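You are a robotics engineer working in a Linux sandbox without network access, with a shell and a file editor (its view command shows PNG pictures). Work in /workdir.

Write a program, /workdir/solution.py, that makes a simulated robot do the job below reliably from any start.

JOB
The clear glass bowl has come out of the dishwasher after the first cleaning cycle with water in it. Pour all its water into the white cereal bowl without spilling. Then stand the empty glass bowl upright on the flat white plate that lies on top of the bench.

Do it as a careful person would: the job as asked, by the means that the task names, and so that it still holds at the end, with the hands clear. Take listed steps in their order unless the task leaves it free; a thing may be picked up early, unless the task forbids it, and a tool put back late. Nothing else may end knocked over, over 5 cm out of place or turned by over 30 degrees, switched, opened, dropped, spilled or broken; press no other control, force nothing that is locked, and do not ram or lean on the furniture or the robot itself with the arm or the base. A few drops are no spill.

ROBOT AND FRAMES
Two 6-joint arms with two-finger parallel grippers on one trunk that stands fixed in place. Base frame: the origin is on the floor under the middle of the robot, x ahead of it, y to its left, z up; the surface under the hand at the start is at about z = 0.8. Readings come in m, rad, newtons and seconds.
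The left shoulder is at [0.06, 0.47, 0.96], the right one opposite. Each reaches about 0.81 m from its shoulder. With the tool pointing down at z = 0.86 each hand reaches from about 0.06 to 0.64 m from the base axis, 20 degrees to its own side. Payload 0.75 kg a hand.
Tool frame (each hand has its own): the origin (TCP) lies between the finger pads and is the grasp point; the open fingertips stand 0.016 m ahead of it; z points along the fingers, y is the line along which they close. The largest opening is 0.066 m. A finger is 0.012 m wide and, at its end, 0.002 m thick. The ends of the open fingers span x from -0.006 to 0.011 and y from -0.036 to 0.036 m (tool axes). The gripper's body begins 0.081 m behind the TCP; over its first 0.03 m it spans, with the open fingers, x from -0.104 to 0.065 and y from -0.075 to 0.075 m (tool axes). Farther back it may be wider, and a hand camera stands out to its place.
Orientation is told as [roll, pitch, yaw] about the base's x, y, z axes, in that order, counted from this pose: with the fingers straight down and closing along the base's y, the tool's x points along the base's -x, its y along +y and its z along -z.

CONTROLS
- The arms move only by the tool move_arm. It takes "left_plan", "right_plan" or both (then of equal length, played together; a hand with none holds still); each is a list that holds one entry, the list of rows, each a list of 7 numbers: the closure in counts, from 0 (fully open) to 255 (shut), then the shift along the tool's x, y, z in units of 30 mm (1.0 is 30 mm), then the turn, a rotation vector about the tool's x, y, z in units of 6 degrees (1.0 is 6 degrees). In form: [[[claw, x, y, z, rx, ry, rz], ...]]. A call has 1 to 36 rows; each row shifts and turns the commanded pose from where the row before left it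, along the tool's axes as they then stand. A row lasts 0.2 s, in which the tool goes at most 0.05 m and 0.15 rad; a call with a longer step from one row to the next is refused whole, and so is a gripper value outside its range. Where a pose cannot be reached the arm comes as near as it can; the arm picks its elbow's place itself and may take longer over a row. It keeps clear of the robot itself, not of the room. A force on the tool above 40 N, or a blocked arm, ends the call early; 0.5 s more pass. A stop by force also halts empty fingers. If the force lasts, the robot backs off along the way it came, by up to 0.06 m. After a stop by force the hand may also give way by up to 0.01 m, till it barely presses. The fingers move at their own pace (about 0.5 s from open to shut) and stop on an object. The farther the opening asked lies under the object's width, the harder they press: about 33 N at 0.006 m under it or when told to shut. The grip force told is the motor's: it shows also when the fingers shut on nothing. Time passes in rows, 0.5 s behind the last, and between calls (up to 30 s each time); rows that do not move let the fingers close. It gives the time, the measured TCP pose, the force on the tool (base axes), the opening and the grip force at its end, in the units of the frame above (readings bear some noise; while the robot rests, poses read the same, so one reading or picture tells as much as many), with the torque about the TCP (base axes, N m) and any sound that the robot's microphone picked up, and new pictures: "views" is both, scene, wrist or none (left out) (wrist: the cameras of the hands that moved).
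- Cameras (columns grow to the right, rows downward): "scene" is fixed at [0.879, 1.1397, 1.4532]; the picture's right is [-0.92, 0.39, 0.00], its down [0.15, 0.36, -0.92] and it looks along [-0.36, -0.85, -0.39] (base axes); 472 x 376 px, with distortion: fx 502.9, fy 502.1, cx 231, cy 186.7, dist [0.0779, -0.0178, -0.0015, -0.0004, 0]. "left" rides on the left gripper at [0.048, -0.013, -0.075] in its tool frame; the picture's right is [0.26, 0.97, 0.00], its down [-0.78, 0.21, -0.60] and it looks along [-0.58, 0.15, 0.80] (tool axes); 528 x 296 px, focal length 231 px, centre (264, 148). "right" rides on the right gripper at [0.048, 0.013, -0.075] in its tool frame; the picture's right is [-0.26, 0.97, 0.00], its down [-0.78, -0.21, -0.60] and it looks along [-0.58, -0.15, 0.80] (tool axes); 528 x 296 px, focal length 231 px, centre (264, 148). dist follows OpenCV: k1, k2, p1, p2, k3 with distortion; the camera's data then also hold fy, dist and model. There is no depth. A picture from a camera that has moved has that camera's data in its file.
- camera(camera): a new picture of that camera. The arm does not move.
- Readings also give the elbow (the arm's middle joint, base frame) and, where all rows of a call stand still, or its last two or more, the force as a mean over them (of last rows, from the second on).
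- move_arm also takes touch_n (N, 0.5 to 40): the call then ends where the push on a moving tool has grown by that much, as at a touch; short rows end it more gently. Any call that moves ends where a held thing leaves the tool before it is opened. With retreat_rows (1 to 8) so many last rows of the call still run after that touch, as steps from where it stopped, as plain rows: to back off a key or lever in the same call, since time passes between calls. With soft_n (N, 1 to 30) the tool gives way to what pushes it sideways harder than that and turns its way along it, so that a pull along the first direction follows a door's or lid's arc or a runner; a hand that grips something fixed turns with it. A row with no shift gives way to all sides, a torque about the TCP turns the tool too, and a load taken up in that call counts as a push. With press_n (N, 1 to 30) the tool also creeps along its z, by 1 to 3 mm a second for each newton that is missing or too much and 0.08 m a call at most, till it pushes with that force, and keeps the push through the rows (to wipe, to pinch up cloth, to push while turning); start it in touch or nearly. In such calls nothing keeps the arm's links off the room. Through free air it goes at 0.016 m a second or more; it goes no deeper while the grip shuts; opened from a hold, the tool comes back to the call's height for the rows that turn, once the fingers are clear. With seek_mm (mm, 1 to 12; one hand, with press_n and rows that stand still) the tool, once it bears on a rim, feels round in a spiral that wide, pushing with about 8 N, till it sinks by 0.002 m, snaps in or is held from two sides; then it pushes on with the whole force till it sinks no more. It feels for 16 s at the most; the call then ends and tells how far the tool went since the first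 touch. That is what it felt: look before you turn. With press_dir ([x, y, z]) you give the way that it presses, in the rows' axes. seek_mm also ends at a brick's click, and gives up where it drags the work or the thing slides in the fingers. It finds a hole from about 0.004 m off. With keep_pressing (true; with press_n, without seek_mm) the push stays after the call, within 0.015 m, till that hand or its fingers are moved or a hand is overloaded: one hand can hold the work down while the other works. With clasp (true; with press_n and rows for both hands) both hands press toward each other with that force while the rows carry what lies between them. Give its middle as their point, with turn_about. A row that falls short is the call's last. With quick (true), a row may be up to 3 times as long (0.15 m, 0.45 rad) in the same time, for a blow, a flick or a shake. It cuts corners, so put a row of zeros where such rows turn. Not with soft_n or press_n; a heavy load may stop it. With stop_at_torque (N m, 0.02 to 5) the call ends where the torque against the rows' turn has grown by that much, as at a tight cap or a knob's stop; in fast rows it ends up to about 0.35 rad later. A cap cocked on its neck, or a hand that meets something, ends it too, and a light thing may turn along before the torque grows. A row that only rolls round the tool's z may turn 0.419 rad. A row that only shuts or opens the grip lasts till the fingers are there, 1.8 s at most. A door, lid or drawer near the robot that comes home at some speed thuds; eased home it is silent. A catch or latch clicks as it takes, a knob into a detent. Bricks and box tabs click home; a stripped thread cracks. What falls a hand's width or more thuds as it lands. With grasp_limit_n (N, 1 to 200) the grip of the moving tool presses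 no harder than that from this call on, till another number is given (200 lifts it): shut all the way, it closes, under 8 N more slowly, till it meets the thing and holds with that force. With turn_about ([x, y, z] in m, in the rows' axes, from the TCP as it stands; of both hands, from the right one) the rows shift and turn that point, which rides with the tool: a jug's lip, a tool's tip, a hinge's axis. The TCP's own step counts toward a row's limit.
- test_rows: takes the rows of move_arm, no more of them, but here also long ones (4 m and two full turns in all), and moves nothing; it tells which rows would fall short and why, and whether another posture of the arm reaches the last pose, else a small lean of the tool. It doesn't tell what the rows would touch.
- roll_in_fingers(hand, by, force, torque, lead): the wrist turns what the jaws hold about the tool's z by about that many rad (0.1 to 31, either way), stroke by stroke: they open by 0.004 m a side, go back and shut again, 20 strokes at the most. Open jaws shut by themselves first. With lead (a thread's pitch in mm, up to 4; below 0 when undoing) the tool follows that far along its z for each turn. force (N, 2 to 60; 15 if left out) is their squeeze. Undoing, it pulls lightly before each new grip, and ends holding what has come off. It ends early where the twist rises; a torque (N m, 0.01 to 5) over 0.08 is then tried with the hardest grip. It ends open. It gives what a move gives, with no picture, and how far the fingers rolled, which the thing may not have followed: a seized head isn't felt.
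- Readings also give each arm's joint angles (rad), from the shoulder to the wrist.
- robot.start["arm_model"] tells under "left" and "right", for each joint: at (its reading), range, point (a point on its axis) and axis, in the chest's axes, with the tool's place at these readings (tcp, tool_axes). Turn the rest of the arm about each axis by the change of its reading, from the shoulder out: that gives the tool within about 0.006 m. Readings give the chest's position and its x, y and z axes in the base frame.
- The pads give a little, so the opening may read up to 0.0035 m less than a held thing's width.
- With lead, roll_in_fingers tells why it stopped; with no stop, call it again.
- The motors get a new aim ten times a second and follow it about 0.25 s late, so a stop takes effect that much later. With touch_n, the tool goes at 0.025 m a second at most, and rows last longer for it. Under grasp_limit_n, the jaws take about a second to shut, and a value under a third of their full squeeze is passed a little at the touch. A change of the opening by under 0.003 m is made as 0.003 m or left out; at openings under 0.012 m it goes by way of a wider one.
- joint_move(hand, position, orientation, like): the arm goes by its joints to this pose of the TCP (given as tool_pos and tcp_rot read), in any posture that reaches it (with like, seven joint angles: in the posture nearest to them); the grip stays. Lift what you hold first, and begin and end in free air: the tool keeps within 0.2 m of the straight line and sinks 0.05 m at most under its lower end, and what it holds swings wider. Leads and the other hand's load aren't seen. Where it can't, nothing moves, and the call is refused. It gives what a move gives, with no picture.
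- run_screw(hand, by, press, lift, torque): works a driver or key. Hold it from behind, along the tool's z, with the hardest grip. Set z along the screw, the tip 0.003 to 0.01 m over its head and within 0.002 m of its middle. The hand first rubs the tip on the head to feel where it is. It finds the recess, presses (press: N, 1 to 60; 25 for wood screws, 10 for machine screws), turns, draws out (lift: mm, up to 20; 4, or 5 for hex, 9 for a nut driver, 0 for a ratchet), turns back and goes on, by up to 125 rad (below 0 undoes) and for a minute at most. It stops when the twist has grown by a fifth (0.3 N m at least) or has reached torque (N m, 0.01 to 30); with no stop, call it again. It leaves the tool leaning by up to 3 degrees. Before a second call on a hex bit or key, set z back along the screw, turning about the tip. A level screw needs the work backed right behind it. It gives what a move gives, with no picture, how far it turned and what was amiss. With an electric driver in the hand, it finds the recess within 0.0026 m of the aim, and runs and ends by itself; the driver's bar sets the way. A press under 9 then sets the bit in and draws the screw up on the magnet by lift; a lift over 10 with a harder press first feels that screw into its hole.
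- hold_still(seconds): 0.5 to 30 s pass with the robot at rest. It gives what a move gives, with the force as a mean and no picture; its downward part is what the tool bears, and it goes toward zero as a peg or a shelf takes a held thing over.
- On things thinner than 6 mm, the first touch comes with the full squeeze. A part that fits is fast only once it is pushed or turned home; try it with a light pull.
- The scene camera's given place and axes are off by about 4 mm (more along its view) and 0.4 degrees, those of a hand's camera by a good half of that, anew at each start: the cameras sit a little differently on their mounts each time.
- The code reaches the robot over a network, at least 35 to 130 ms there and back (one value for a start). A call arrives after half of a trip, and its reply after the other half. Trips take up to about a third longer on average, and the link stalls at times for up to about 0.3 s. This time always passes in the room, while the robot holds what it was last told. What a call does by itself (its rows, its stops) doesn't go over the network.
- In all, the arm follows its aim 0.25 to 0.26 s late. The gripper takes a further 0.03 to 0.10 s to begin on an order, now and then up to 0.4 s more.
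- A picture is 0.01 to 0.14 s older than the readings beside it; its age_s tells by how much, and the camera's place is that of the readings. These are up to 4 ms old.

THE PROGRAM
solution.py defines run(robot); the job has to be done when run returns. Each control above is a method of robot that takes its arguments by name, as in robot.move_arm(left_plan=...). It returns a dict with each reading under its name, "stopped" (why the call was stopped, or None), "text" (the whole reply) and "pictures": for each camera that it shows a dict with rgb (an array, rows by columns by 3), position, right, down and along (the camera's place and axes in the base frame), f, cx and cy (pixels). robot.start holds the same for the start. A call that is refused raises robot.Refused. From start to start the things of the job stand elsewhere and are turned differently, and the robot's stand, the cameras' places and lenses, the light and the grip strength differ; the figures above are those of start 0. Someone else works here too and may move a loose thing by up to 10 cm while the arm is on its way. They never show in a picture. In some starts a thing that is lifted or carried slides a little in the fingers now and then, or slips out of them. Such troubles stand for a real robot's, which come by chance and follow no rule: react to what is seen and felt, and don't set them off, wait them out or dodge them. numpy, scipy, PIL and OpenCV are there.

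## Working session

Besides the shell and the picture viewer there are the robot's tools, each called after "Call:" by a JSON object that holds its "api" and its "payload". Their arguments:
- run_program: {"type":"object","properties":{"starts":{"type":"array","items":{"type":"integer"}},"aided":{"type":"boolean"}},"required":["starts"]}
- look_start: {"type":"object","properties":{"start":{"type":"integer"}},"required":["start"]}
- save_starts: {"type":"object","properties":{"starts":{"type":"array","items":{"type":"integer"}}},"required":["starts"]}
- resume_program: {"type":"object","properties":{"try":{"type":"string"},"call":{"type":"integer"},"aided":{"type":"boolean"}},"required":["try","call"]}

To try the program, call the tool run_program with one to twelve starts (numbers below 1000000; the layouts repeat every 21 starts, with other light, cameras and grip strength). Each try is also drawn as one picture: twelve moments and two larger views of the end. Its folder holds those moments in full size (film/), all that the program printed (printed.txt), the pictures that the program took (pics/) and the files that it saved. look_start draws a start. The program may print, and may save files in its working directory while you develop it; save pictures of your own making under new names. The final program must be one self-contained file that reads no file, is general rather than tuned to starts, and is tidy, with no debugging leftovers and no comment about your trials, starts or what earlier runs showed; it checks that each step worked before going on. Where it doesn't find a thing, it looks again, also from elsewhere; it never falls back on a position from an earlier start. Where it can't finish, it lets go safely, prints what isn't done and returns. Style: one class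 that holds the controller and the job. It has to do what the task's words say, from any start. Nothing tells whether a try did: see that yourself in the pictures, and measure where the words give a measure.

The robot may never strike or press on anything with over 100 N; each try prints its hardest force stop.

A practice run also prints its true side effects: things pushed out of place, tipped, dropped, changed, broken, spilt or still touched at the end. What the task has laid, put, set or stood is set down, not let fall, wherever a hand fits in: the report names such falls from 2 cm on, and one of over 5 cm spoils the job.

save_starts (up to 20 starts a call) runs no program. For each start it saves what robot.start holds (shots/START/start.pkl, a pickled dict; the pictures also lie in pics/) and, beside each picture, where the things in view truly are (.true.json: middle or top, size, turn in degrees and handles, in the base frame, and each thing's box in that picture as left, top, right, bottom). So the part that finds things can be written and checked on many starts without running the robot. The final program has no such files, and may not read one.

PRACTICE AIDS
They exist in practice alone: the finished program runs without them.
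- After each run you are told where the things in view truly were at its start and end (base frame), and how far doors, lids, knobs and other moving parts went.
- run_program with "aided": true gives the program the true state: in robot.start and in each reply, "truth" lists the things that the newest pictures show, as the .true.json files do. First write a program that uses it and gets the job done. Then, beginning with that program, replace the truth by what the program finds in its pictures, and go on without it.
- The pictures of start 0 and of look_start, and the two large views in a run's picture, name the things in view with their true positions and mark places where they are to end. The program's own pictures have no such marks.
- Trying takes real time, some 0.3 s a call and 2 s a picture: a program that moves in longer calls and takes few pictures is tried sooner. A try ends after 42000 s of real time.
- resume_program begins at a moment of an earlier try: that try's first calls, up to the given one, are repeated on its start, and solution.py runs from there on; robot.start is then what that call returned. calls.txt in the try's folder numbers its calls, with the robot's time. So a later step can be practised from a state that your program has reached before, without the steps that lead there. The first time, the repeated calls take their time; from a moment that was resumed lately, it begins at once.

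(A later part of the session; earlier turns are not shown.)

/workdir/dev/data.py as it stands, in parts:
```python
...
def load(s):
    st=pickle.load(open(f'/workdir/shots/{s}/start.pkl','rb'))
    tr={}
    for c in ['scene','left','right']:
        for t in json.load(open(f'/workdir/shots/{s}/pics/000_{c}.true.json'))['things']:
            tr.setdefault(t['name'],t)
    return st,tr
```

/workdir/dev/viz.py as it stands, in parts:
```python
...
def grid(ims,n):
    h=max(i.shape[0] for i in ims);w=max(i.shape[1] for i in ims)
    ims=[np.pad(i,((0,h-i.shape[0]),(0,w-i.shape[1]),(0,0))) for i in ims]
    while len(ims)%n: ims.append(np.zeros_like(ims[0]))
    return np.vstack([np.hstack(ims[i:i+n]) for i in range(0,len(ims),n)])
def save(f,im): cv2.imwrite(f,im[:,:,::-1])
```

View /workdir/dev/o.png

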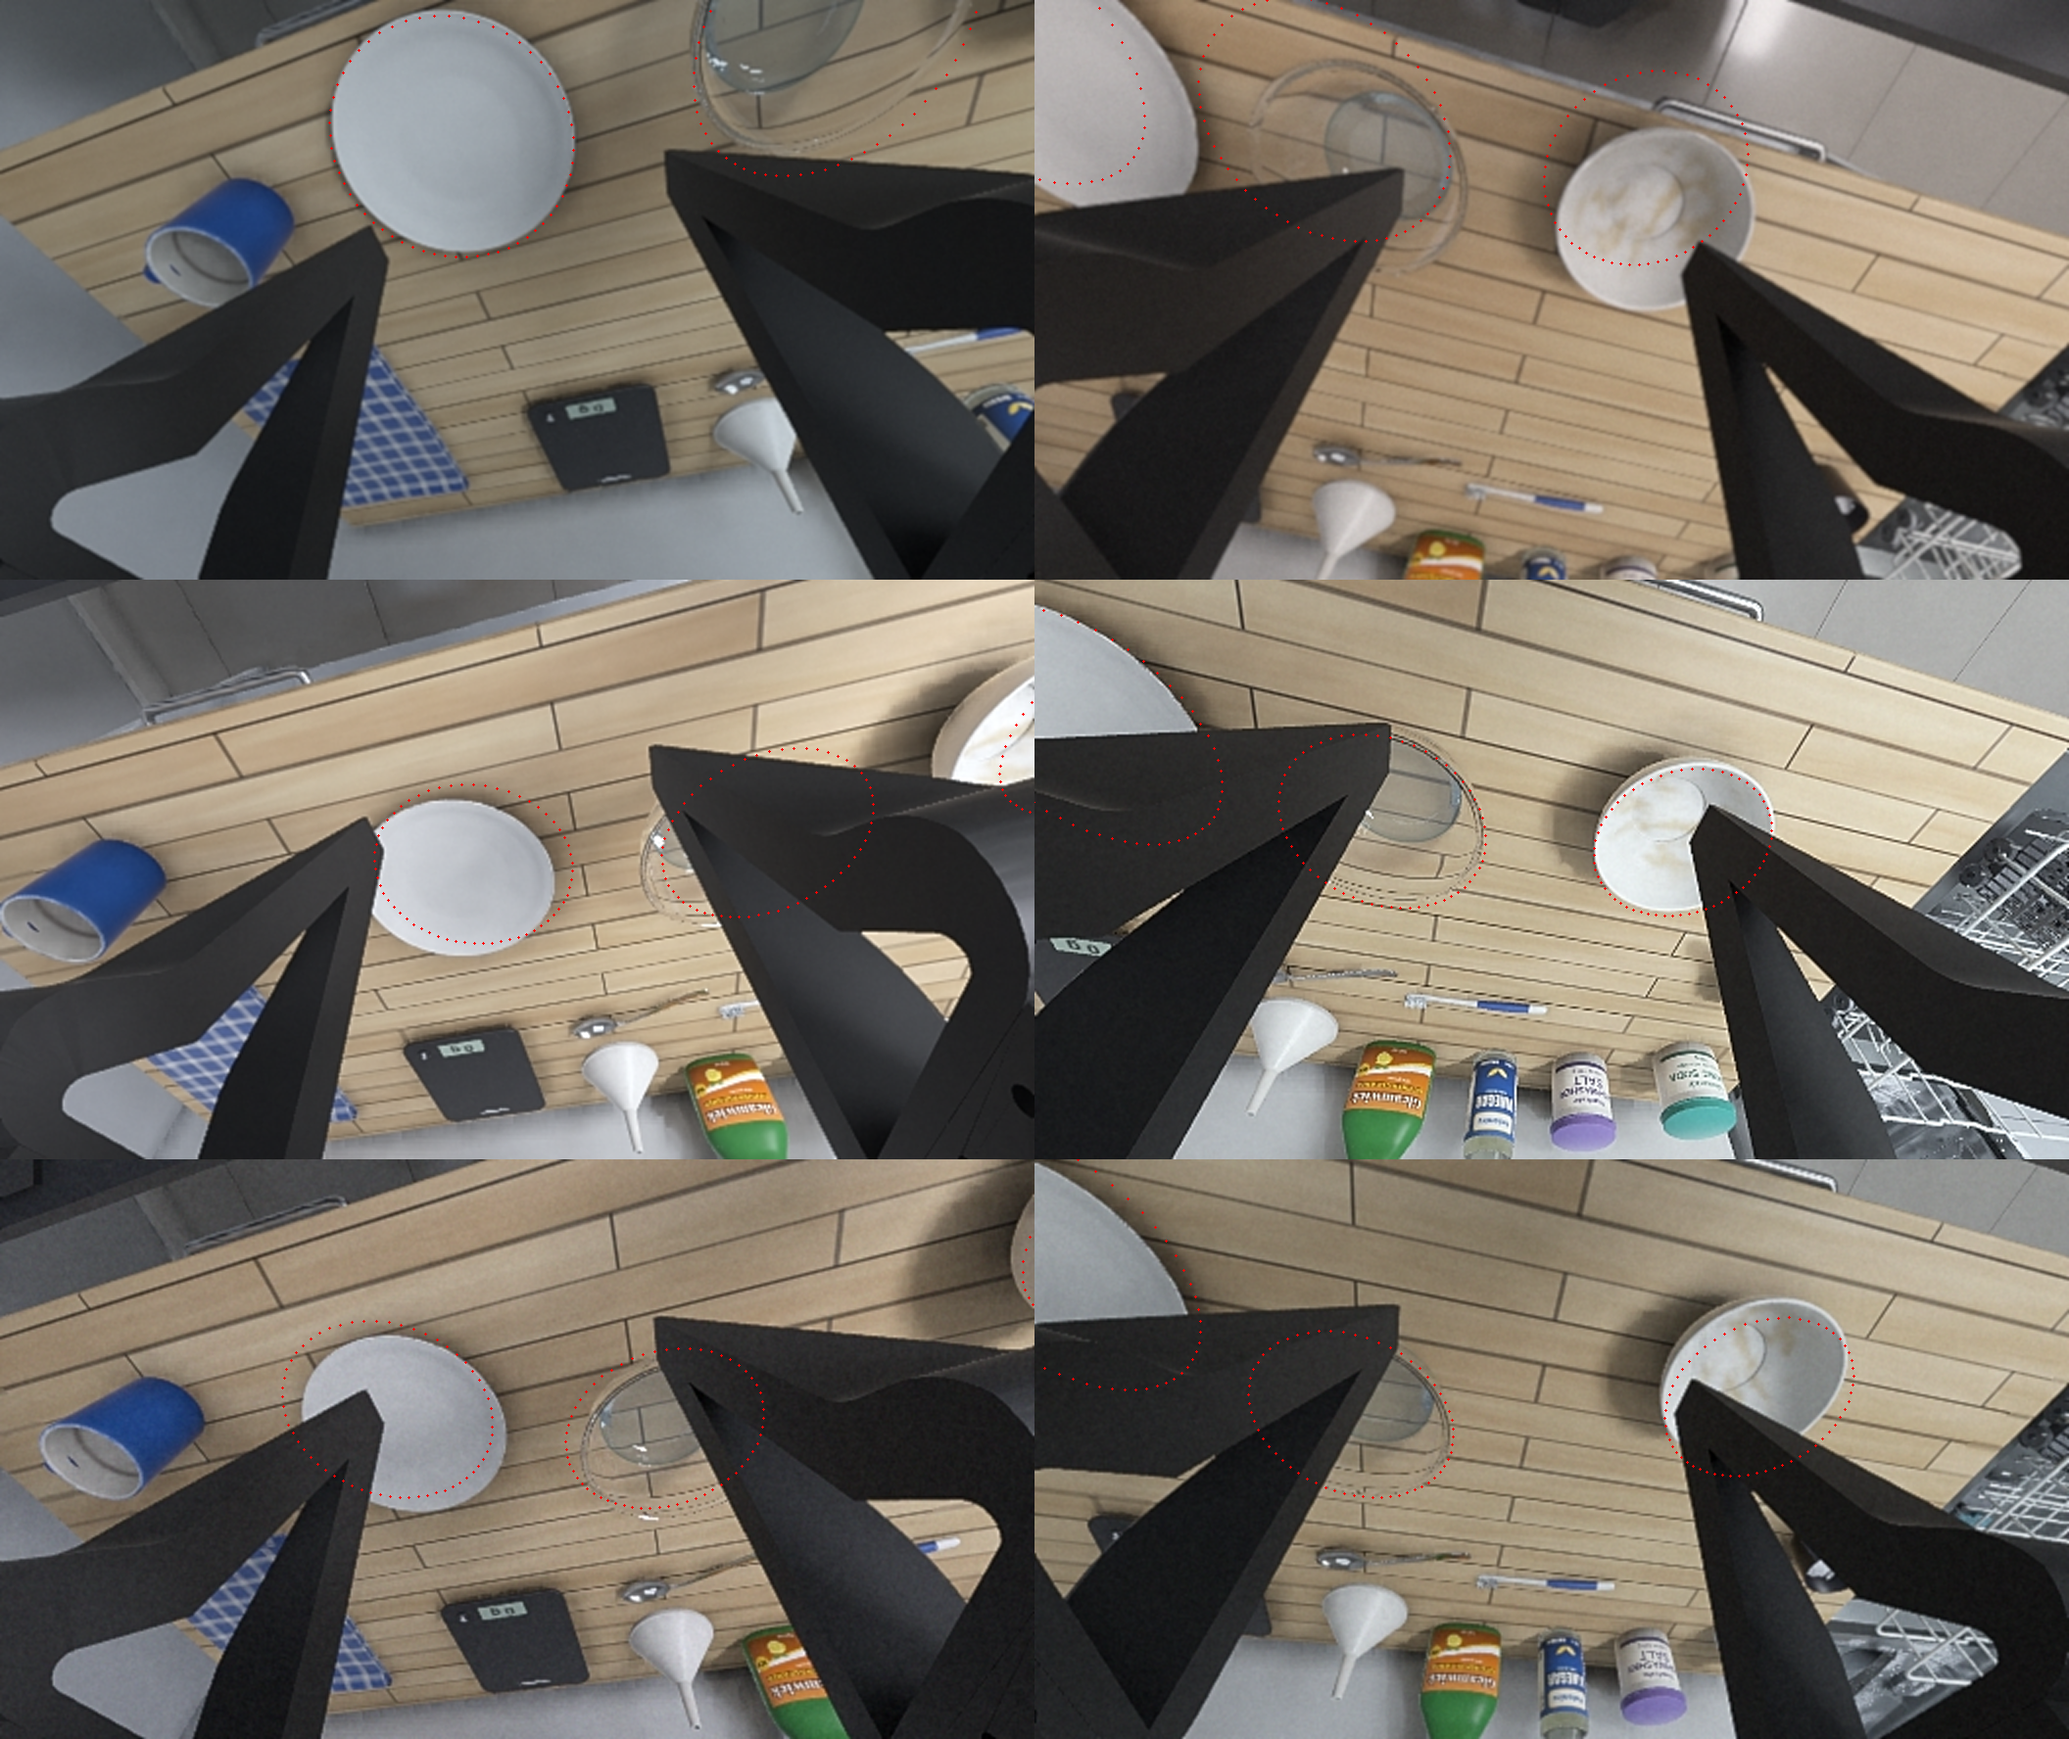

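View /workdir/dev/o2.png

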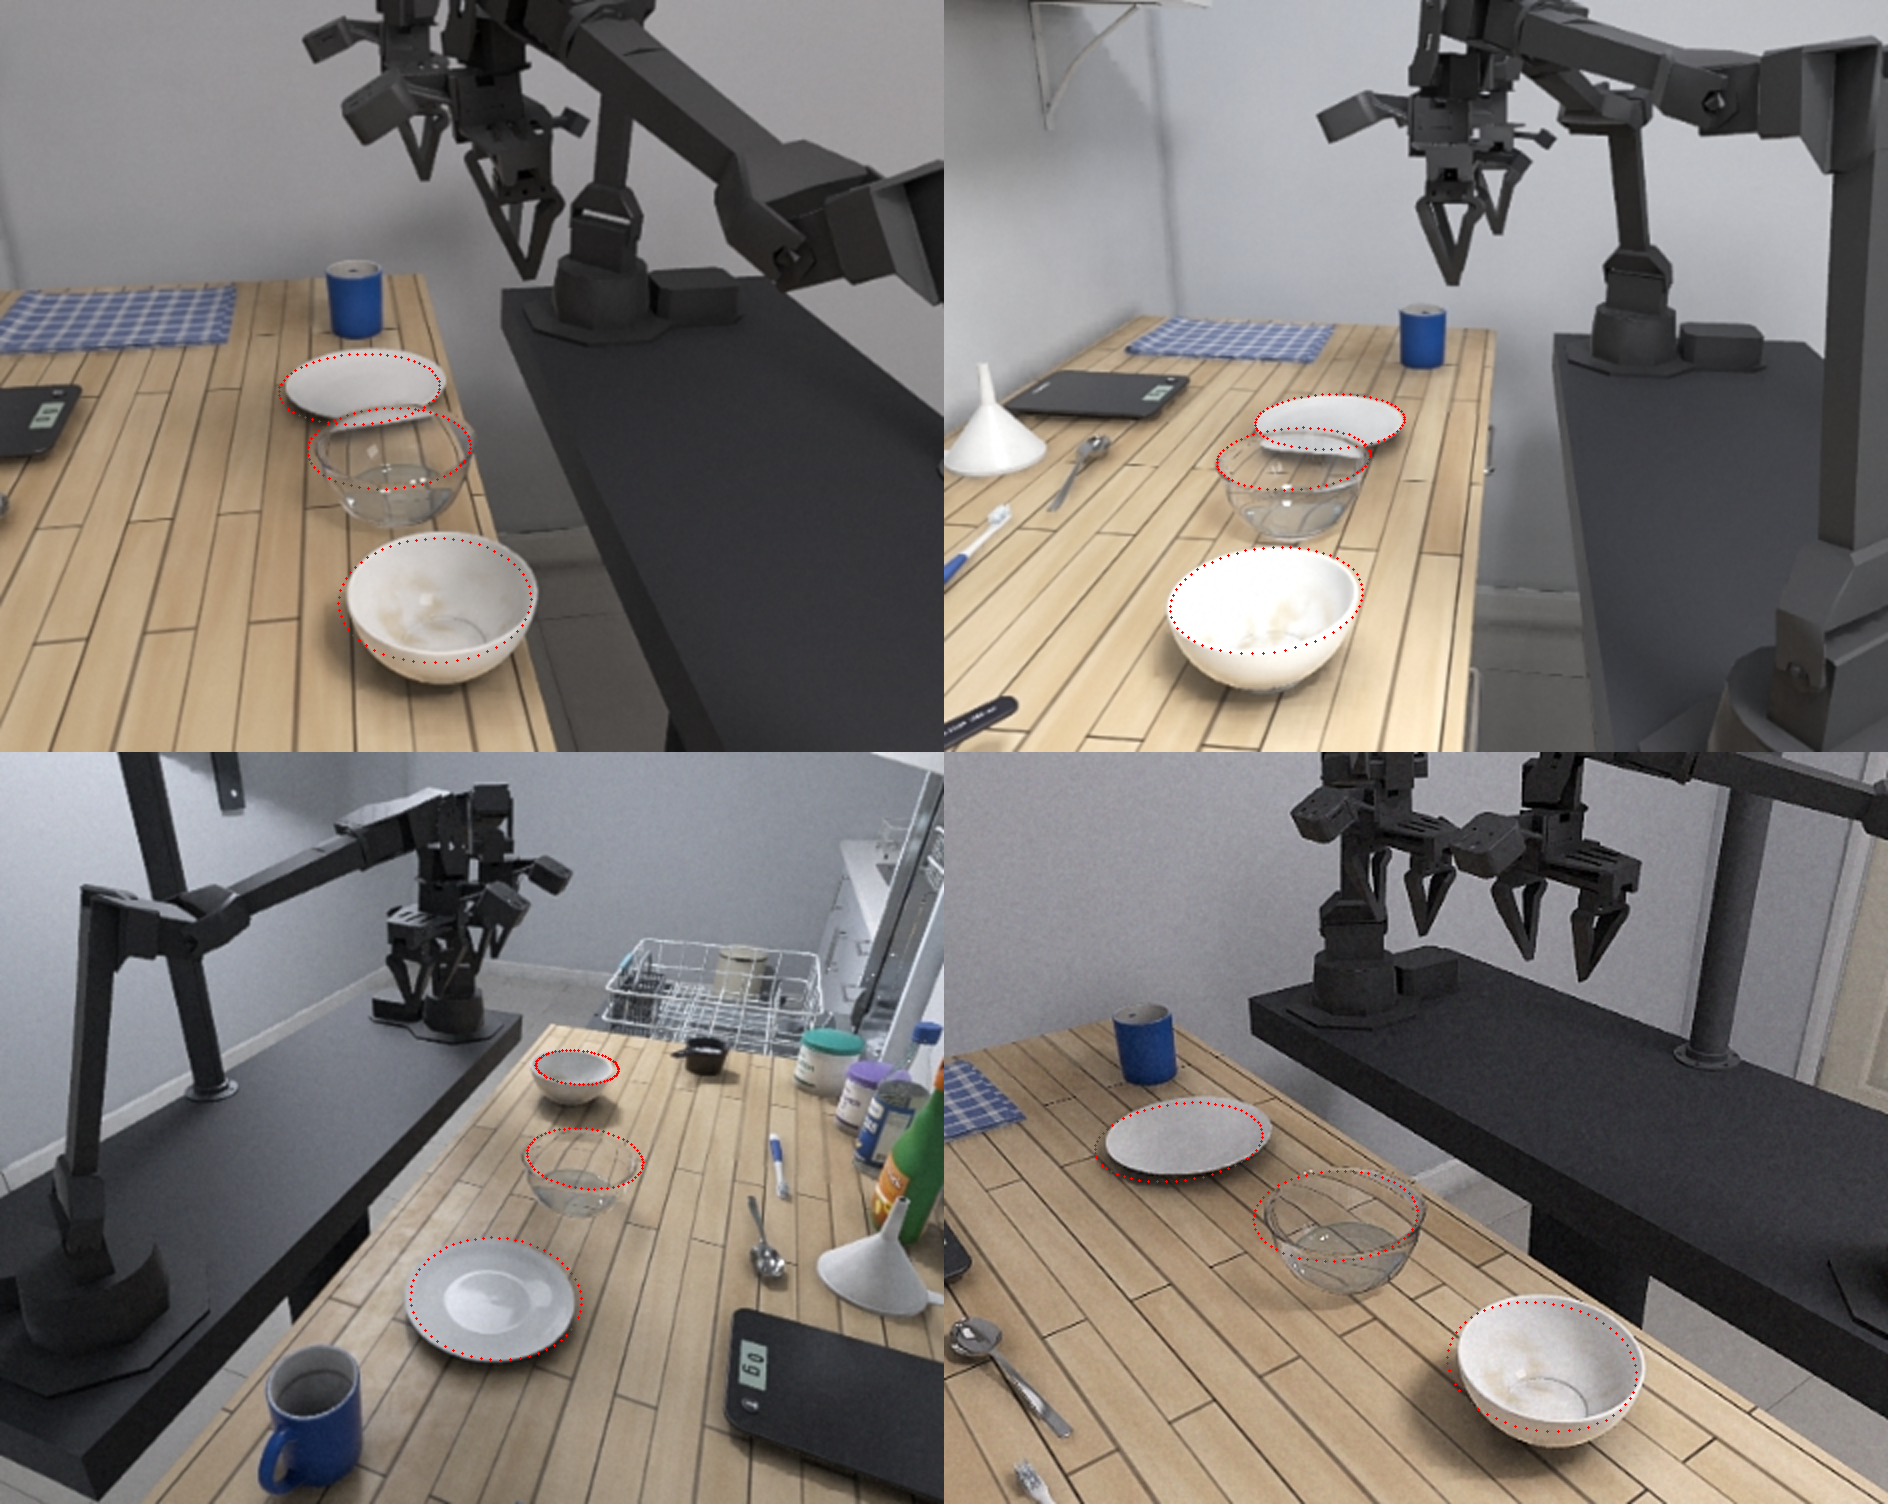

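```bash
cd /workdir; cat > dev/base.py <<'E'
import pickle, numpy as np
from scipy.spatial.transform import Rotation as Rot
np.set_printoptions(precision=4,suppress=True,linewidth=160)
DOWN=np.diag([-1.,1.,-1.]); UP=np.array([0,0,1.])
SH={'left':np.array([.06,.47,.96]),'right':np.array([.06,-.47,.96])}
def rot(v): return Rot.from_rotvec(v).as_matrix()
def rv(R): return Rot.from_matrix(R).as_rotvec()
def rpy(r): return Rot.from_euler('xyz',r).as_matrix()@DOWN
def unit(v): return v/np.linalg.norm(v)
class Dev:
    def __init__(s,robot):
        s.r=robot; s.last=robot.start; s.log=[('start',{},robot.start)]
        s.cmd={h:s.pose(h) for h in SH}; s.claw={h:0 for h in SH}
        s.truth={}; s.upd(robot.start)
    def upd(s,o):
        for t in o.get('truth',[]) or []:
            if isinstance(t,dict): s.truth[t['name']]=t
    def call(s,name,tag='',**k):
        o=getattr(s.r,name)(**k); s.log.append((name+':'+tag,k,o))
        if 'left_tool_pos' in o: s.last=o
        s.upd(o)
        if o.get('stopped'): print('STOPPED',tag,o['stopped'])
        return o
    def pose(s,h): return np.array(s.last[h+'_tool_pos']),rpy(s.last[h+'_tcp_rot'])
    def path(s,h,poses,tag='',v=.025,w=.1,settle=0,**k):
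        rows=[];p,R=s.cmd[h]
        for P,Q in poses:
            d=rv(R.T@Q); n=int(max(1,np.ceil(np.linalg.norm(P-p)/v),np.ceil(np.linalg.norm(d)/w)))
            st=(P-p)/n
            for i in range(n):
                rows.append([s.claw[h],*(R.T@st/.03),*(d/n/np.radians(6))]); p=p+st; R=R@rot(d/n)
        rows+=[[s.claw[h],0,0,0,0,0,0]]*settle
        rows=[[float(x) for x in r] for r in rows]
        views=k.pop('views',None)
        for i in range(0,len(rows),36):
            kk=dict(k)
            if views and i+36>=len(rows): kk['views']=views
            o=s.call('move_arm',tag,**{h+'_plan':[rows[i:i+36]]},**kk)
        s.cmd[h]=(p,R); m=s.pose(h)
        print(len(s.log)-1,tag,'t',o['time_s'],'cmd',p,'err',(m[0]-p)*1000,np.degrees(rv(m[1]@R.T)).round(1),'F',o[h+'_ft_force'],'T',o[h+'_ft_torque'],'w',o[h+'_gripper_width'],o[h+'_grasp_force'],'q',np.degrees(o[h+'_joint angles']).round())
        return o
    def go(s,h,P,Q,tag='',**k): return s.path(h,[(np.array(P,float),Q)],tag,**k)
    def dump(s): pickle.dump(s.log,open('log.pkl','wb'))
E
cat dev/base.py > solution.py; cat >> solution.py <<'E'
def run(robot):
    d=Dev(robot)
    try:
        print(robot.start['truth'])
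        h='left'
        g=np.array(d.truth['glass bowl']['centre']); c=np.array(d.truth['used cereal bowl']['centre'])
        o=d.go('right',[.3,-.35,1.1],DOWN,'park')
        print(o['text'])
        for i in range(2): d.go('right',[.3,-.35,1.1],DOWN,'again')
        u=g-SH[h];u[2]=0;u=unit(u)   # inward at the near rim
        y=-u; z=-UP; x=np.cross(y,z); R0=np.stack([x,y,z],1)
        R=rot(np.cross(z,u)*np.radians(12))@R0
        rim=np.array([g[0],g[1],.879])-u*.077
        ray=R@unit(np.array([-.45,.115,.9])); cam=R@np.array([.048,-.013,-.075])
        d.go(h,np.array([g[0],g[1],.879])-ray*.28-cam,R,'look',views='wrist')
        d.go(h,rim-R[:,2]*.08,R,'pre',views='wrist')
        d.go(h,rim-R[:,2]*.03,R,'pre2',views='wrist')
        d.go(h,rim+R[:,2]*.012,R,'at',v=.01,views='both')
        d.claw[h]=255
        o=d.go(h,rim+R[:,2]*.012,R,'shut',settle=3,views='both'); print(o['text']); print(d.truth['glass bowl'])
        o=d.go(h,rim+R[:,2]*.012+UP*.05,R,'lift',v=.01,settle=3,views='both'); print(o['text']); print(d.truth['glass bowl'])
        o=d.call('hold_still',seconds=5); print(o['text'])
        o=d.go(h,rim+R[:,2]*.012+UP*.10,R,'lift',v=.01,settle=3,views='both'); print(d.truth['glass bowl'])
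        o=d.go(h,rim+R[:,2]*.012+UP*.03,R,'lower',v=.01,settle=3,views='scene'); print(d.truth['glass bowl'])
        o=d.go(h,rim+R[:,2]*.012-UP*.01,R,'set',v=.004,touch_n=4,views='scene'); print(o['text']); print(d.truth['glass bowl'])
        o=d.go(h,*d.cmd[h],'zero')
        d.claw[h]=0
        o=d.go(h,*d.cmd[h],'open',settle=3,views='scene');print(d.truth['glass bowl'])
        o=d.go(h,d.cmd[h][0]-R[:,2]*.1,R,'up',views='scene');print(d.truth['glass bowl'])
    finally:
        d.dump()
E
```

```text
(no output)
```

Call:
{"api": "run_program", "payload": {"starts": [0], "aided": true}}

```text
start 0: the program ran to its end; ended at 32 s after 16 calls; force stops 0; side effects: none; picture: runs/003_start0/film.png
truly, at the start (base frame, m): glass bowl middle [0.366, 0.075, 0.84], turned 41.0 degrees; used cereal bowl middle [0.498, 0.305, 0.834], turned -93.0 degrees; side plate middle [0.507, -0.241, 0.81], turned -47.0 degrees
truly, at the end (base frame, m): glass bowl middle [0.363, 0.072, 0.84], turned 40.0 degrees; used cereal bowl middle [0.498, 0.305, 0.834], turned -93.0 degrees; side plate middle [0.507, -0.241, 0.81], turned -47.0 degrees; used mug middle [0.4, -0.468, 0.847], turned -90.0 degrees; left bench drawer middle [0.49, 0.332, 0.674], slid to 0.0 (shut 0.0, open 0.42)
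truly, parts that move: left bench drawer slides from 0 (shut) to 420 (open) mm: 0 at the start, 0 to 0 on the way, 0 at the end
.6  0.2] F [0.8, 0.1, 7.4] T [0.19, 0.17, 0.01] w 0.0045 33.3 q [ 52.  12.   0. 107.  -0.  49.  90.]
{'name': 'glass bowl', 'centre': [0.363, 0.076, 0.844], 'size': [0.16, 0.156, 0.079], 'yaw': 40.0, 'tilt': 8, 'foot_top_z': [0.792, 0.896]}
STOPPED set stopped in row 6 (left hand): the force on the tool changed by as much as was asked; the commanded pose now lies on the row's line, as far along as the tool got
13 set t 27.6 cmd [0.3204 0.1339 0.8573] err [ 1.628  -2.0989 33.7378] [-0.7 -0.5  0.2] F [-1.1, 1.0, -3.8] T [-0.34, -0.49, -0.06] w 0.0045 32.7 q [ 52.  13.   0. 108.  -0.  46.  90.]
time_s: 27.6
left_tool_pos: [0.322, 0.1318, 0.891]
left_tcp_rot: [-0.225, 0.0, 0.663]
left_ft_force: [-1.1, 1.0, -3.8]
left_ft_torque: [-0.34, -0.49, -0.06]
left_gripper_width: 0.0045
left_grasp_force: 32.7
left_joint angles: [0.911, 0.227, 0.0, 1.881, -0.002, 0.81, 1.574]
left_elbow: [0.137, 0.371, 1.2388]
right_tool_pos: [0.3014, -0.3518, 1.0972]
right_tcp_rot: [0.003, 0.009, -0.004]
right_ft_force: [-1.2, -1.4, -1.5]
right_ft_torque: [0.1, -0.17, 0.07]
right_gripper_width: 0.0659
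right_grasp_force: 0.1
right_joint angles: [0.449, -0.288, 0.0, 1.749, 0.009, 1.686, 0.452]
right_elbow: [0.035, -0.4819, 1.2652]
left joints allow a turn about the tool's z of: [4.538, -1.396]
chest position: [-0.0, -0.0, 0.96]
chest axes: [[1.0, 0.0, 0.0], [0.0, 1.0, 0.0001], [0.0, -0.0001, 1.0]]
stopped in row 6 (left hand): the force on the tool changed by as much as was asked; the commanded pose now lies on the row's line, as far along as the tool got
{'name': 'glass bowl', 'centre': [0.365, 0.07, 0.84], 'size': [0.16, 0.156, 0.079], 'yaw': 40.0, 'tilt': 0, 'foot_top_z': [0.8, 0.88]}
14 zero t 28.4 cmd [0.3204 0.1339 0.8573] err [ 0.028   0.3011 33.7378] [0.  0.  0.1] F [-2.6, 4.4, -3.4] T [-0.39, -0.33, 0.02] w 0.0045 32.5 q [ 52.  13.   0. 108.   0.  47.  90.]
15 open t 30.2 cmd [0.3204 0.1339 0.8573] err [-0.072   0.3011 33.9378] [0.  0.  0.1] F [-3.3, 3.5, -0.8] T [-0.16, -0.04, 0.04] w 0.0656 0.0 q [ 52.  13.   0. 108.   0.  47.  90.]
{'name': 'glass bowl', 'centre': [0.363, 0.072, 0.84], 'size': [0.16, 0.156, 0.079], 'yaw': 40.0, 'tilt': 0, 'foot_top_z': [0.8, 0.879]}
16 up t 31.6 cmd [0.3076 0.1503 0.9551] err [-0.4391  0.6649 21.323 ] [1.2 0.9 0.1] F [-0.8, -0.7, -8.8] T [-0.33, -0.14, 0.04] w 0.0656 0.0 q [ 52.   4.   0. 102.   0.  63.  90.]
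{'name': 'glass bowl', 'centre': [0.363, 0.072, 0.84], 'size': [0.16, 0.156, 0.079], 'yaw': 40.0, 'tilt': 0, 'foot_top_z': [0.8, 0.879]}
```

```bash
cd /workdir/runs/003_start0; ls . pics film; cat calls.txt | cut -c1-200; grep -v -E "^(right_|chest|left_|time_s)" printed.txt | cut -c1-260
```

```text
.:
calls.txt
film
film.png
log.pkl
pics
printed.txt
solution.py

film:
00_0s.png
01_7s.png
02_11s.png
03_13s.png
04_15s.png
05_21s.png
06_23s.png
07_26s.png
08_28s.png
09_30s.png
10_32s.png
11_32s.png

pics:
000_left.json
000_left.png
000_right.json
000_right.png
000_scene.json
000_scene.png
004_left.json
004_left.png
006_left.json
006_left.png
007_left.json
007_left.png
008_left.json
008_left.png
008_scene.json
008_scene.png
009_left.json
009_left.png
009_scene.json
009_scene.png
010_left.json
010_left.png
010_scene.json
010_scene.png
013_left.json
013_left.png
013_scene.json
013_scene.png
014_scene.json
014_scene.png
015_scene.json
015_scene.png
017_scene.json
017_scene.png
018_scene.json
018_scene.png
1 3.0 s move_arm
2 3.8 s move_arm
3 4.6 s move_arm
4 6.6 s move_arm
5 8.4 s move_arm
6 9.4 s move_arm
7 11.0 s move_arm
8 12.8 s move_arm
9 15.2 s move_arm
10 20.8 s hold_still
11 23.2 s move_arm
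12 25.8 s move_arm
13 27.6 s move_arm
14 28.4 s move_arm
15 30.2 s move_arm
16 31.6 s move_arm
[{'name': 'glass bowl', 'centre': [0.366, 0.075, 0.84], 'size': [0.16, 0.156, 0.079], 'yaw': 41.0, 'tilt': 0, 'foot_top_z': [0.8, 0.879]}, {'name': 'used cereal bowl', 'centre': [0.498, 0.305, 0.834], 'size': [0.15, 0.148, 0.068], 'yaw': -93.0, 'tilt': 0, 'foo
1 park t 3.0 cmd [ 0.3  -0.35  1.1 ] err [ 2.6 -0.1 -2.5] [ 0.1  0.7 -0. ] F [10.9, 5.4, 8.2] T [-0.23, 0.21, -0.05] w 0.0659 0.0 q [ 26. -16.   0. 100.   0.  97.  26.]
right joints allow a turn about the tool's z of: [2.618, -3.491]
2 again t 3.8 cmd [ 0.3  -0.35  1.1 ] err [ 2.6 -0.8 -2.7] [ 0.1  0.7 -0.1] F [9.9, 6.2, 7.1] T [-0.23, 0.22, -0.06] w 0.0659 0.0 q [ 26. -16.   0. 100.   0.  97.  26.]
3 again t 4.6 cmd [ 0.3  -0.35  1.1 ] err [ 2.5 -0.9 -2.8] [ 0.1  0.7 -0.1] F [10.4, 6.4, 7.6] T [-0.25, 0.22, -0.05] w 0.0659 0.1 q [ 26. -16.   0. 100.   0.  97.  26.]
4 look t 6.6 cmd [0.2947 0.0422 1.0529] err [-0.521   3.2577  2.0711] [ 0.4  0.2 -0. ] F [-8.5, 16.0, -7.1] T [0.07, 0.19, -0.01] w 0.0659 0.1 q [ 62.  17.   0.  69.  -2.  83. 100.]
5 pre t 8.4 cmd [0.3087 0.149  0.9573] err [ 0.9422 -1.9202 -6.4518] [1.3 0.8 0.2] F [9.5, -14.3, 0.7] T [0.38, 0.16, 0.0] w 0.0659 0.1 q [ 52.   6.   0. 104.  -0.  59.  90.]
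6 pre2 t 9.4 cmd [0.315  0.1408 0.9083] err [ 2.0758 -1.9021  8.0556] [-0.6 -0.4  0.2] F [0.6, -2.1, 6.5] T [0.29, 0.11, 0.01] w 0.0659 0.0 q [ 52.   9.   0. 107.   0.  50.  90.]
7 at t 11.0 cmd [0.3204 0.1339 0.8673] err [ 2.028  -1.8989  6.7378] [-0.6 -0.5  0.2] F [1.2, -2.3, 7.1] T [0.39, 0.16, -0.03] w 0.0659 0.0 q [ 52.  15.   0. 109.   0.  44.  90.]
8 shut t 12.8 cmd [0.3204 0.1339 0.8673] err [ 1.928  -1.6989  5.7378] [-0.6 -0.5  0.5] F [-1.9, 3.8, 3.9] T [-0.22, -0.11, 0.04] w 0.0032 33.4 q [ 52.  15.   0. 109.  -0.  43.  91.]
left joints allow a turn about the tool's z of: [4.538, -1.396]
{'name': 'glass bowl', 'centre': [0.365, 0.076, 0.84], 'size': [0.16, 0.156, 0.079], 'yaw': 40.0, 'tilt': 0, 'foot_top_z': [0.8, 0.88]}
9 lift t 15.2 cmd [0.3204 0.1339 0.9173] err [ -3.772    4.7011 -19.6622] [2.2 1.7 0.1] F [0.9, 0.2, -15.3] T [-0.08, -0.05, 0.01] w 0.0032 33.0 q [ 52.  13.   0. 106.   0.  52.  90.]
left joints allow a turn about the tool's z of: [4.538, -1.396]
{'name': 'glass bowl', 'centre': [0.357, 0.084, 0.859], 'size': [0.16, 0.156, 0.079], 'yaw': 40.0, 'tilt': 4, 'foot_top_z': [0.814, 0.905]}
11 lift t 23.2 cmd [0.3204 0.1339 0.9673] err [ -3.072    3.0011 -18.7622] [2.1 1.6 0.1] F [-0.4, 0.1, -13.8] T [-0.15, -0.16, 0.03] w 0.0038 33.2 q [ 52.   9.   0. 101.   0.  61.  90.]
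{'name': 'glass bowl', 'centre': [0.34, 0.108, 0.86], 'size': [0.16, 0.156, 0.079], 'yaw': 39.0, 'tilt': 38, 'foot_top_z': [0.775, 0.944]}
12 lower t 25.8 cmd [0.3204 0.1339 0.8973] err [ 1.528  -1.9989  7.9378] [-0.6 -0.6  0.2] F [0.8, 0.1, 7.4] T [0.19, 0.17, 0.01] w 0.0045 33.3 q [ 52.  12.   0. 107.  -0.  49.  90.]
{'name': 'glass bowl', 'centre': [0.363, 0.076, 0.844], 'size': [0.16, 0.156, 0.079], 'yaw': 40.0, 'tilt': 8, 'foot_top_z': [0.792, 0.896]}
STOPPED set stopped in row 6 (left hand): the force on the tool changed by as much as was asked; the commanded pose now lies on the row's line, as far along as the tool got
13 set t 27.6 cmd [0.3204 0.1339 0.8573] err [ 1.628  -2.0989 33.7378] [-0.7 -0.5  0.2] F [-1.1, 1.0, -3.8] T [-0.34, -0.49, -0.06] w 0.0045 32.7 q [ 52.  13.   0. 108.  -0.  46.  90.]
left joints allow a turn about the tool's z of: [4.538, -1.396]
stopped in row 6 (left hand): the force on the tool changed by as much as was asked; the commanded pose now lies on the row's line, as far along as the tool got
{'name': 'glass bowl', 'centre': [0.365, 0.07, 0.84], 'size': [0.16, 0.156, 0.079], 'yaw': 40.0, 'tilt': 0, 'foot_top_z': [0.8, 0.88]}
14 zero t 28.4 cmd [0.3204 0.1339 0.8573] err [ 0.028   0.3011 33.7378] [0.  0.  0.1] F [-2.6, 4.4, -3.4] T [-0.39, -0.33, 0.02] w 0.0045 32.5 q [ 52.  13.   0. 108.   0.  47.  90.]
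15 open t 30.2 cmd [0.3204 0.1339 0.8573] err [-0.072   0.3011 33.9378] [0.  0.  0.1] F [-3.3, 3.5, -0.8] T [-0.16, -0.04, 0.04] w 0.0656 0.0 q [ 52.  13.   0. 108.   0.  47.  90.]
{'name': 'glass bowl', 'centre': [0.363, 0.072, 0.84], 'size': [0.16, 0.156, 0.079], 'yaw': 40.0, 'tilt': 0, 'foot_top_z': [0.8, 0.879]}
16 up t 31.6 cmd [0.3076 0.1503 0.9551] err [-0.4391  0.6649 21.323 ] [1.2 0.9 0.1] F [-0.8, -0.7, -8.8] T [-0.33, -0.14, 0.04] w 0.0656 0.0 q [ 52.   4.   0. 102.   0.  63.  90.]
{'name': 'glass bowl', 'centre': [0.363, 0.072, 0.84], 'size': [0.16, 0.156, 0.079], 'yaw': 40.0, 'tilt': 0, 'foot_top_z': [0.8, 0.879]}
```

View /workdir/runs/003_start0/film.png

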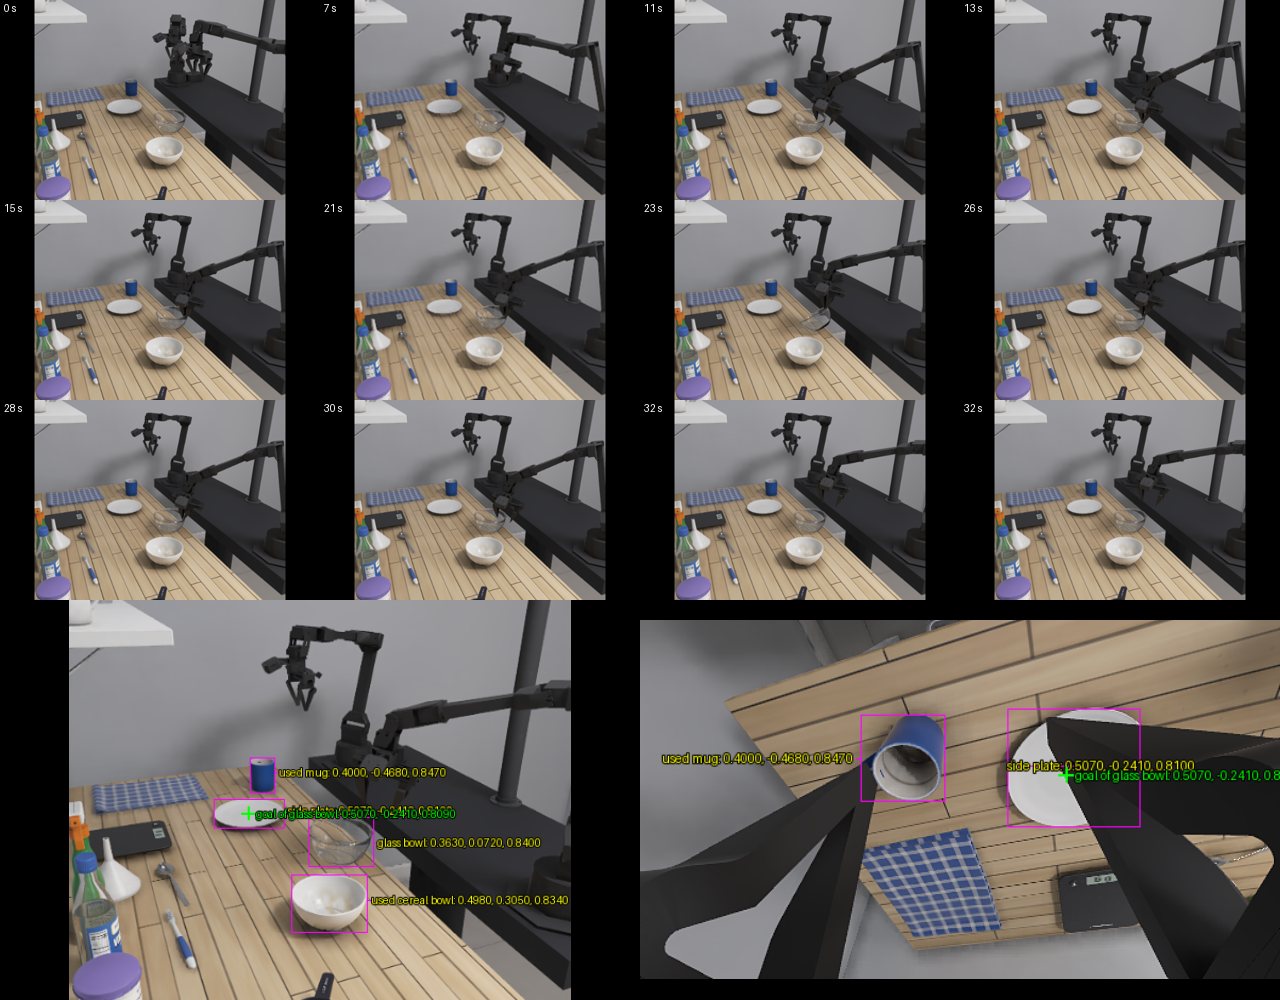

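```bash
cd /workdir/dev; python3 -c "
from viz import *
import pickle
L=pickle.load(open('../runs/003_start0/log.pkl','rb'))
ims=[o['pictures']['left']['rgb'] for n,k,o in L[1:] if 'left' in o.get('pictures',{})]
ims=[cv2.resize(i,None,fx=1.25,fy=1.25,interpolation=cv2.INTER_CUBIC) for i in ims]
sc=[cv2.resize(o['pictures']['scene']['rgb'][150:261,180:378],(660,370),interpolation=cv2.INTER_CUBIC) for n,k,o in L[1:] if 'scene' in o.get('pictures',{})]
save('o.png',grid(ims+sc[2:4],3))
print(L[10][2]['text'])
print(L[13][2].keys())
"
```

```text
time_s: 20.8
left_tool_pos: [0.3171, 0.1374, 0.9001]
left_tcp_rot: [-0.166, -0.002, 0.662]
left_ft_force: [3.5, -4.1, -12.3]
left_mean force: [2.32, -2.02, -13.5]
left_ft_torque: [0.0, -0.03, -0.02]
left_gripper_width: 0.0032
left_grasp_force: 32.6
left_joint angles: [0.913, 0.22, 0.0, 1.847, 0.0, 0.909, 1.574]
left_elbow: [0.135, 0.3719, 1.24]
right_tool_pos: [0.3017, -0.3516, 1.0972]
right_tcp_rot: [0.003, 0.01, -0.003]
right_ft_force: [5.4, 3.3, 1.9]
right_mean force: [5.68, 3.35, 2.15]
right_ft_torque: [-0.13, 0.1, -0.05]
right_gripper_width: 0.0659
right_grasp_force: 0.0
right_joint angles: [0.449, -0.286, 0.0, 1.749, 0.009, 1.688, 0.452]
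right_elbow: [0.035, -0.4819, 1.2652]
chest position: [-0.0, 0.0001, 0.96]
chest axes: [[1.0, 0.0, -0.0001], [0.0, 1.0, 0.0], [0.0001, 0.0, 1.0]]
dict_keys(['stopped', 'text', 'time_s', 'left_tool_pos', 'left_tcp_rot', 'left_ft_force', 'left_ft_torque', 'left_gripper_width', 'left_grasp_force', 'left_joint angles', 'left_elbow', 'right_tool_pos', 'right_tcp_rot', 'right_ft_force', 'right_ft_torque', 'right_gripper_width', 'right_grasp_force', 'right_joint angles', 'right_elbow', "left joints allow a turn about the tool's z of", 'chest position', 'chest axes', 'stopped in row 6 (left hand)', 'truth', 'pictures'])
```

View /workdir/dev/o.png

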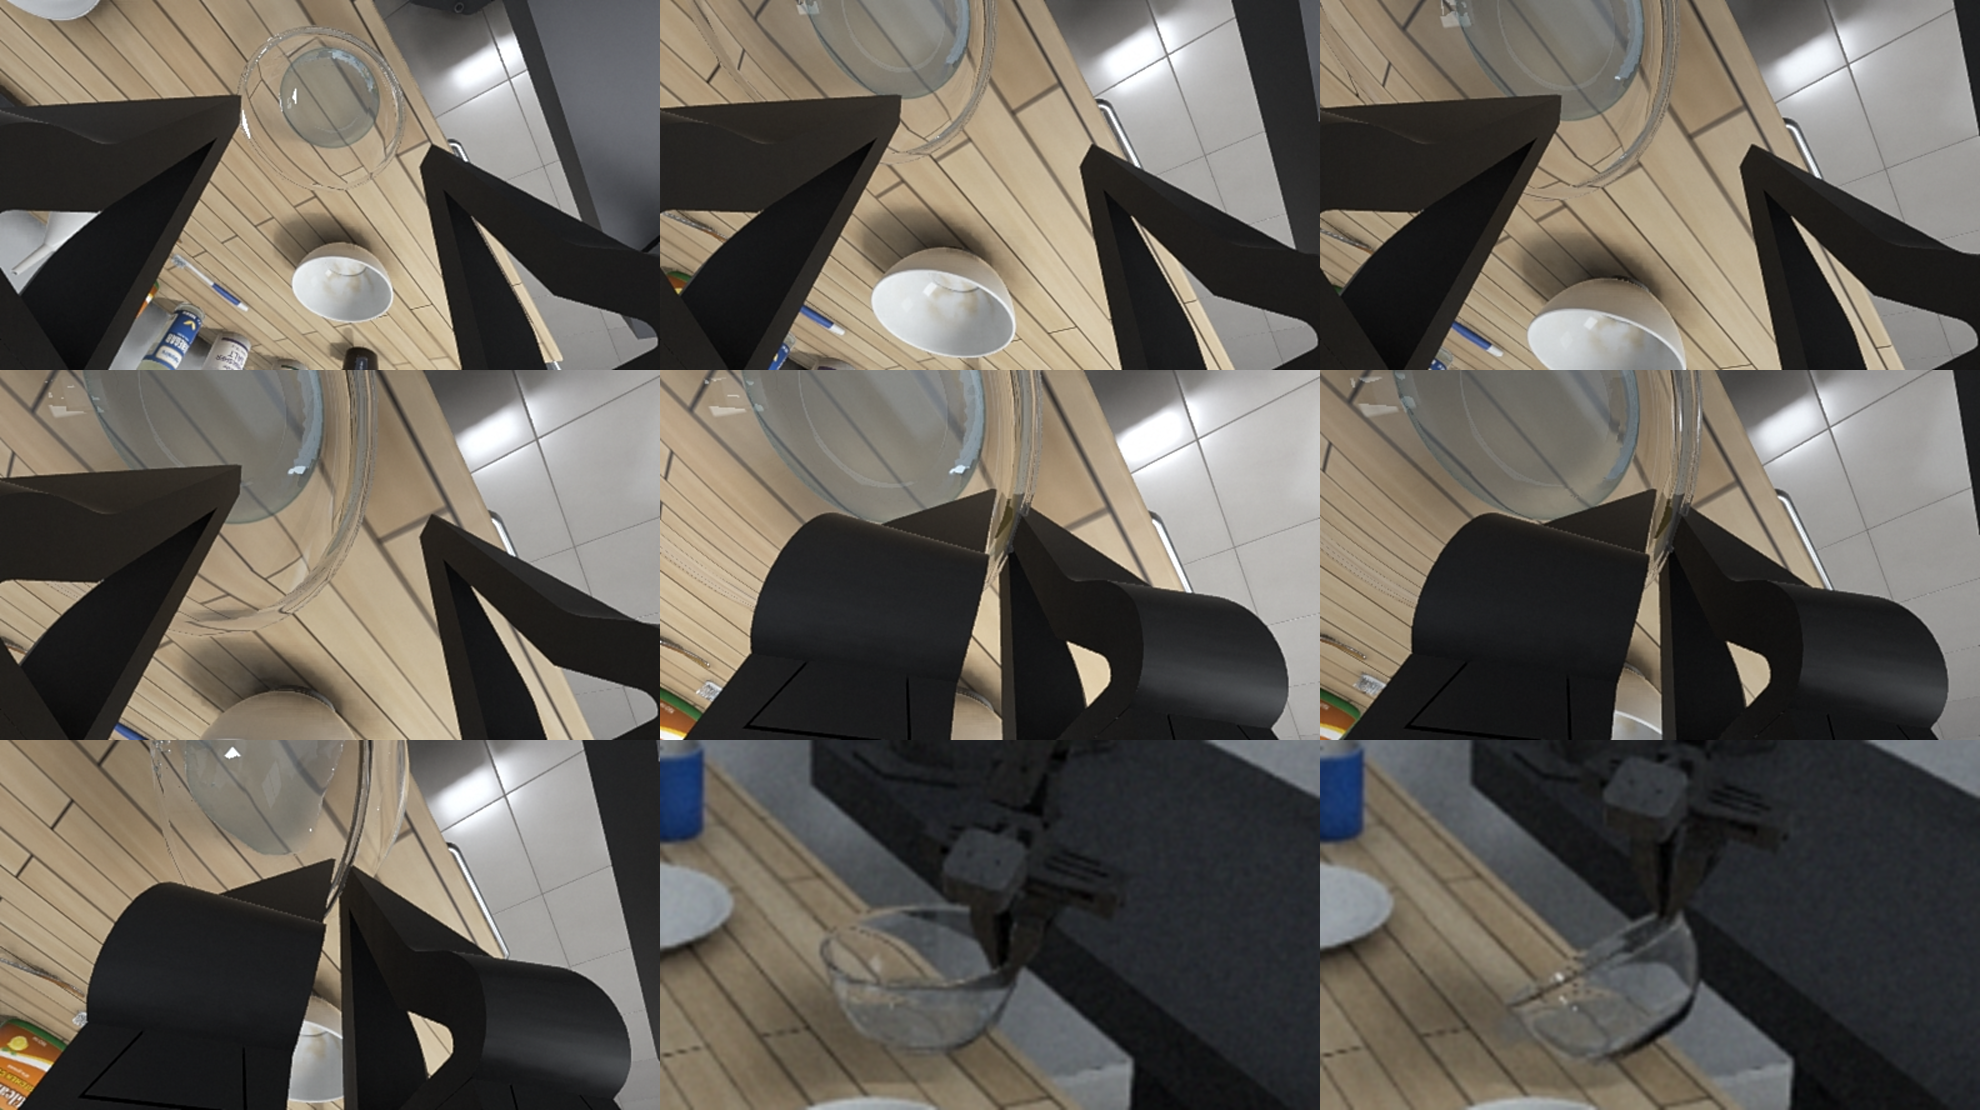

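```bash
cd /workdir/dev; python3 -c "
import pickle
L=pickle.load(open('../runs/003_start0/log.pkl','rb'))
for n,k,o in L: print(n,list(o.get('pictures',{})),[(t['name'][:5],t['centre'],t['tilt']) for t in o.get('truth',[])])
"
cd ..; cat >> dev/base.py <<'E'
    def fix(s,h,P,Q,tag='',n=2,tol=.002,**k):
        for i in range(n):
            p,R=s.pose(h); e=P-p; w=rv(Q@R.T)
            if np.linalg.norm(e)<tol: break
            s.go(h,s.cmd[h][0]+e,rot(w)@s.cmd[h][1],tag+'-fix',**k)
    def inhand(s,h,tag):
        t=s.truth['glass bowl']; p,R=s.pose(h)
        print('   GLASS',tag,t['centre'],'tilt',t['tilt'],'in tool',(R.T@(np.array(t['centre'])-p)*1000).round(1),'tcp z',p[2],'w',s.last[h+'_gripper_width'])
E
cat dev/base.py > solution.py; cat >> solution.py <<'E'
def run(robot):
    d=Dev(robot)
    try:
        h='left'
        d.go('right',[.3,-.35,1.1],DOWN,'park')
        for depth,lean in [(.030,18),(.020,14),(.040,22)]:
            d.call('camera',camera='scene')
            g=np.array(d.truth['glass bowl']['centre'])
            u=g-SH[h];u[2]=0;u=unit(u)   # inward at the near rim
            y=-u; z=-UP; x=np.cross(y,z); R0=np.stack([x,y,z],1)
            R=rot(np.cross(z,u)*np.radians(lean))@R0
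            rim=np.array([g[0],g[1],.879])-u*.077
            d.go(h,rim-R[:,2]*.06,R,'pre',views='wrist')
            P=rim+R[:,2]*depth
            d.go(h,P,R,'at',v=.012); d.fix(h,P,R)
            d.claw[h]=255
            d.go(h,*d.cmd[h],'shut',settle=2,views='wrist'); d.inhand(h,f'shut {depth} {lean}')
            p,Q=d.cmd[h]
            d.go(h,p+UP*.06,Q,'lift',v=.01,settle=2,views='wrist'); d.inhand(h,'lift')
            d.go(h,p+UP*.11,Q,'lift2',v=.01,settle=2,views='wrist'); d.inhand(h,'lift2')
            d.path(h,[(p+UP*.11-u*.1,Q),(p+UP*.11,Q)],'carry',v=.012,settle=2,views='wrist'); d.inhand(h,'carry')
            d.go(h,p+UP*.0,Q,'lower',v=.008,settle=1,views='wrist'); d.inhand(h,'lower')
            d.claw[h]=0
            d.go(h,*d.cmd[h],'open',settle=2)
            d.go(h,d.cmd[h][0]-R[:,2]*.1,R,'up')
    finally:
        d.dump()
E
```

```text
start ['scene', 'right', 'left'] [('glass', [0.366, 0.075, 0.84], 0), ('used ', [0.498, 0.305, 0.834], 0), ('side ', [0.507, -0.241, 0.81], 0)]
move_arm:park [] [('glass', [0.366, 0.075, 0.84], 0), ('used ', [0.498, 0.305, 0.834], 0), ('side ', [0.507, -0.241, 0.81], 0), ('used ', [0.4, -0.468, 0.847], 0)]
move_arm:again [] [('glass', [0.366, 0.075, 0.84], 0), ('used ', [0.498, 0.305, 0.834], 0), ('side ', [0.507, -0.241, 0.81], 0), ('used ', [0.4, -0.468, 0.847], 0)]
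move_arm:again [] [('glass', [0.366, 0.075, 0.84], 0), ('used ', [0.498, 0.305, 0.834], 0), ('side ', [0.507, -0.241, 0.81], 0), ('used ', [0.4, -0.468, 0.847], 0)]
move_arm:look ['left'] [('glass', [0.366, 0.075, 0.84], 0), ('used ', [0.498, 0.305, 0.834], 0), ('side ', [0.507, -0.241, 0.81], 0), ('used ', [0.4, -0.468, 0.847], 0)]Traceback (most recent call last):
  File "<string>", line 4, in <module>
    for n,k,o in L: print(n,list(o.get('pictures',{})),[(t['name'][:5],t['centre'],t['tilt']) for t in o.get('truth',[])])
                                                                                   ~^^^^^^^^
KeyError: 'tilt'
```

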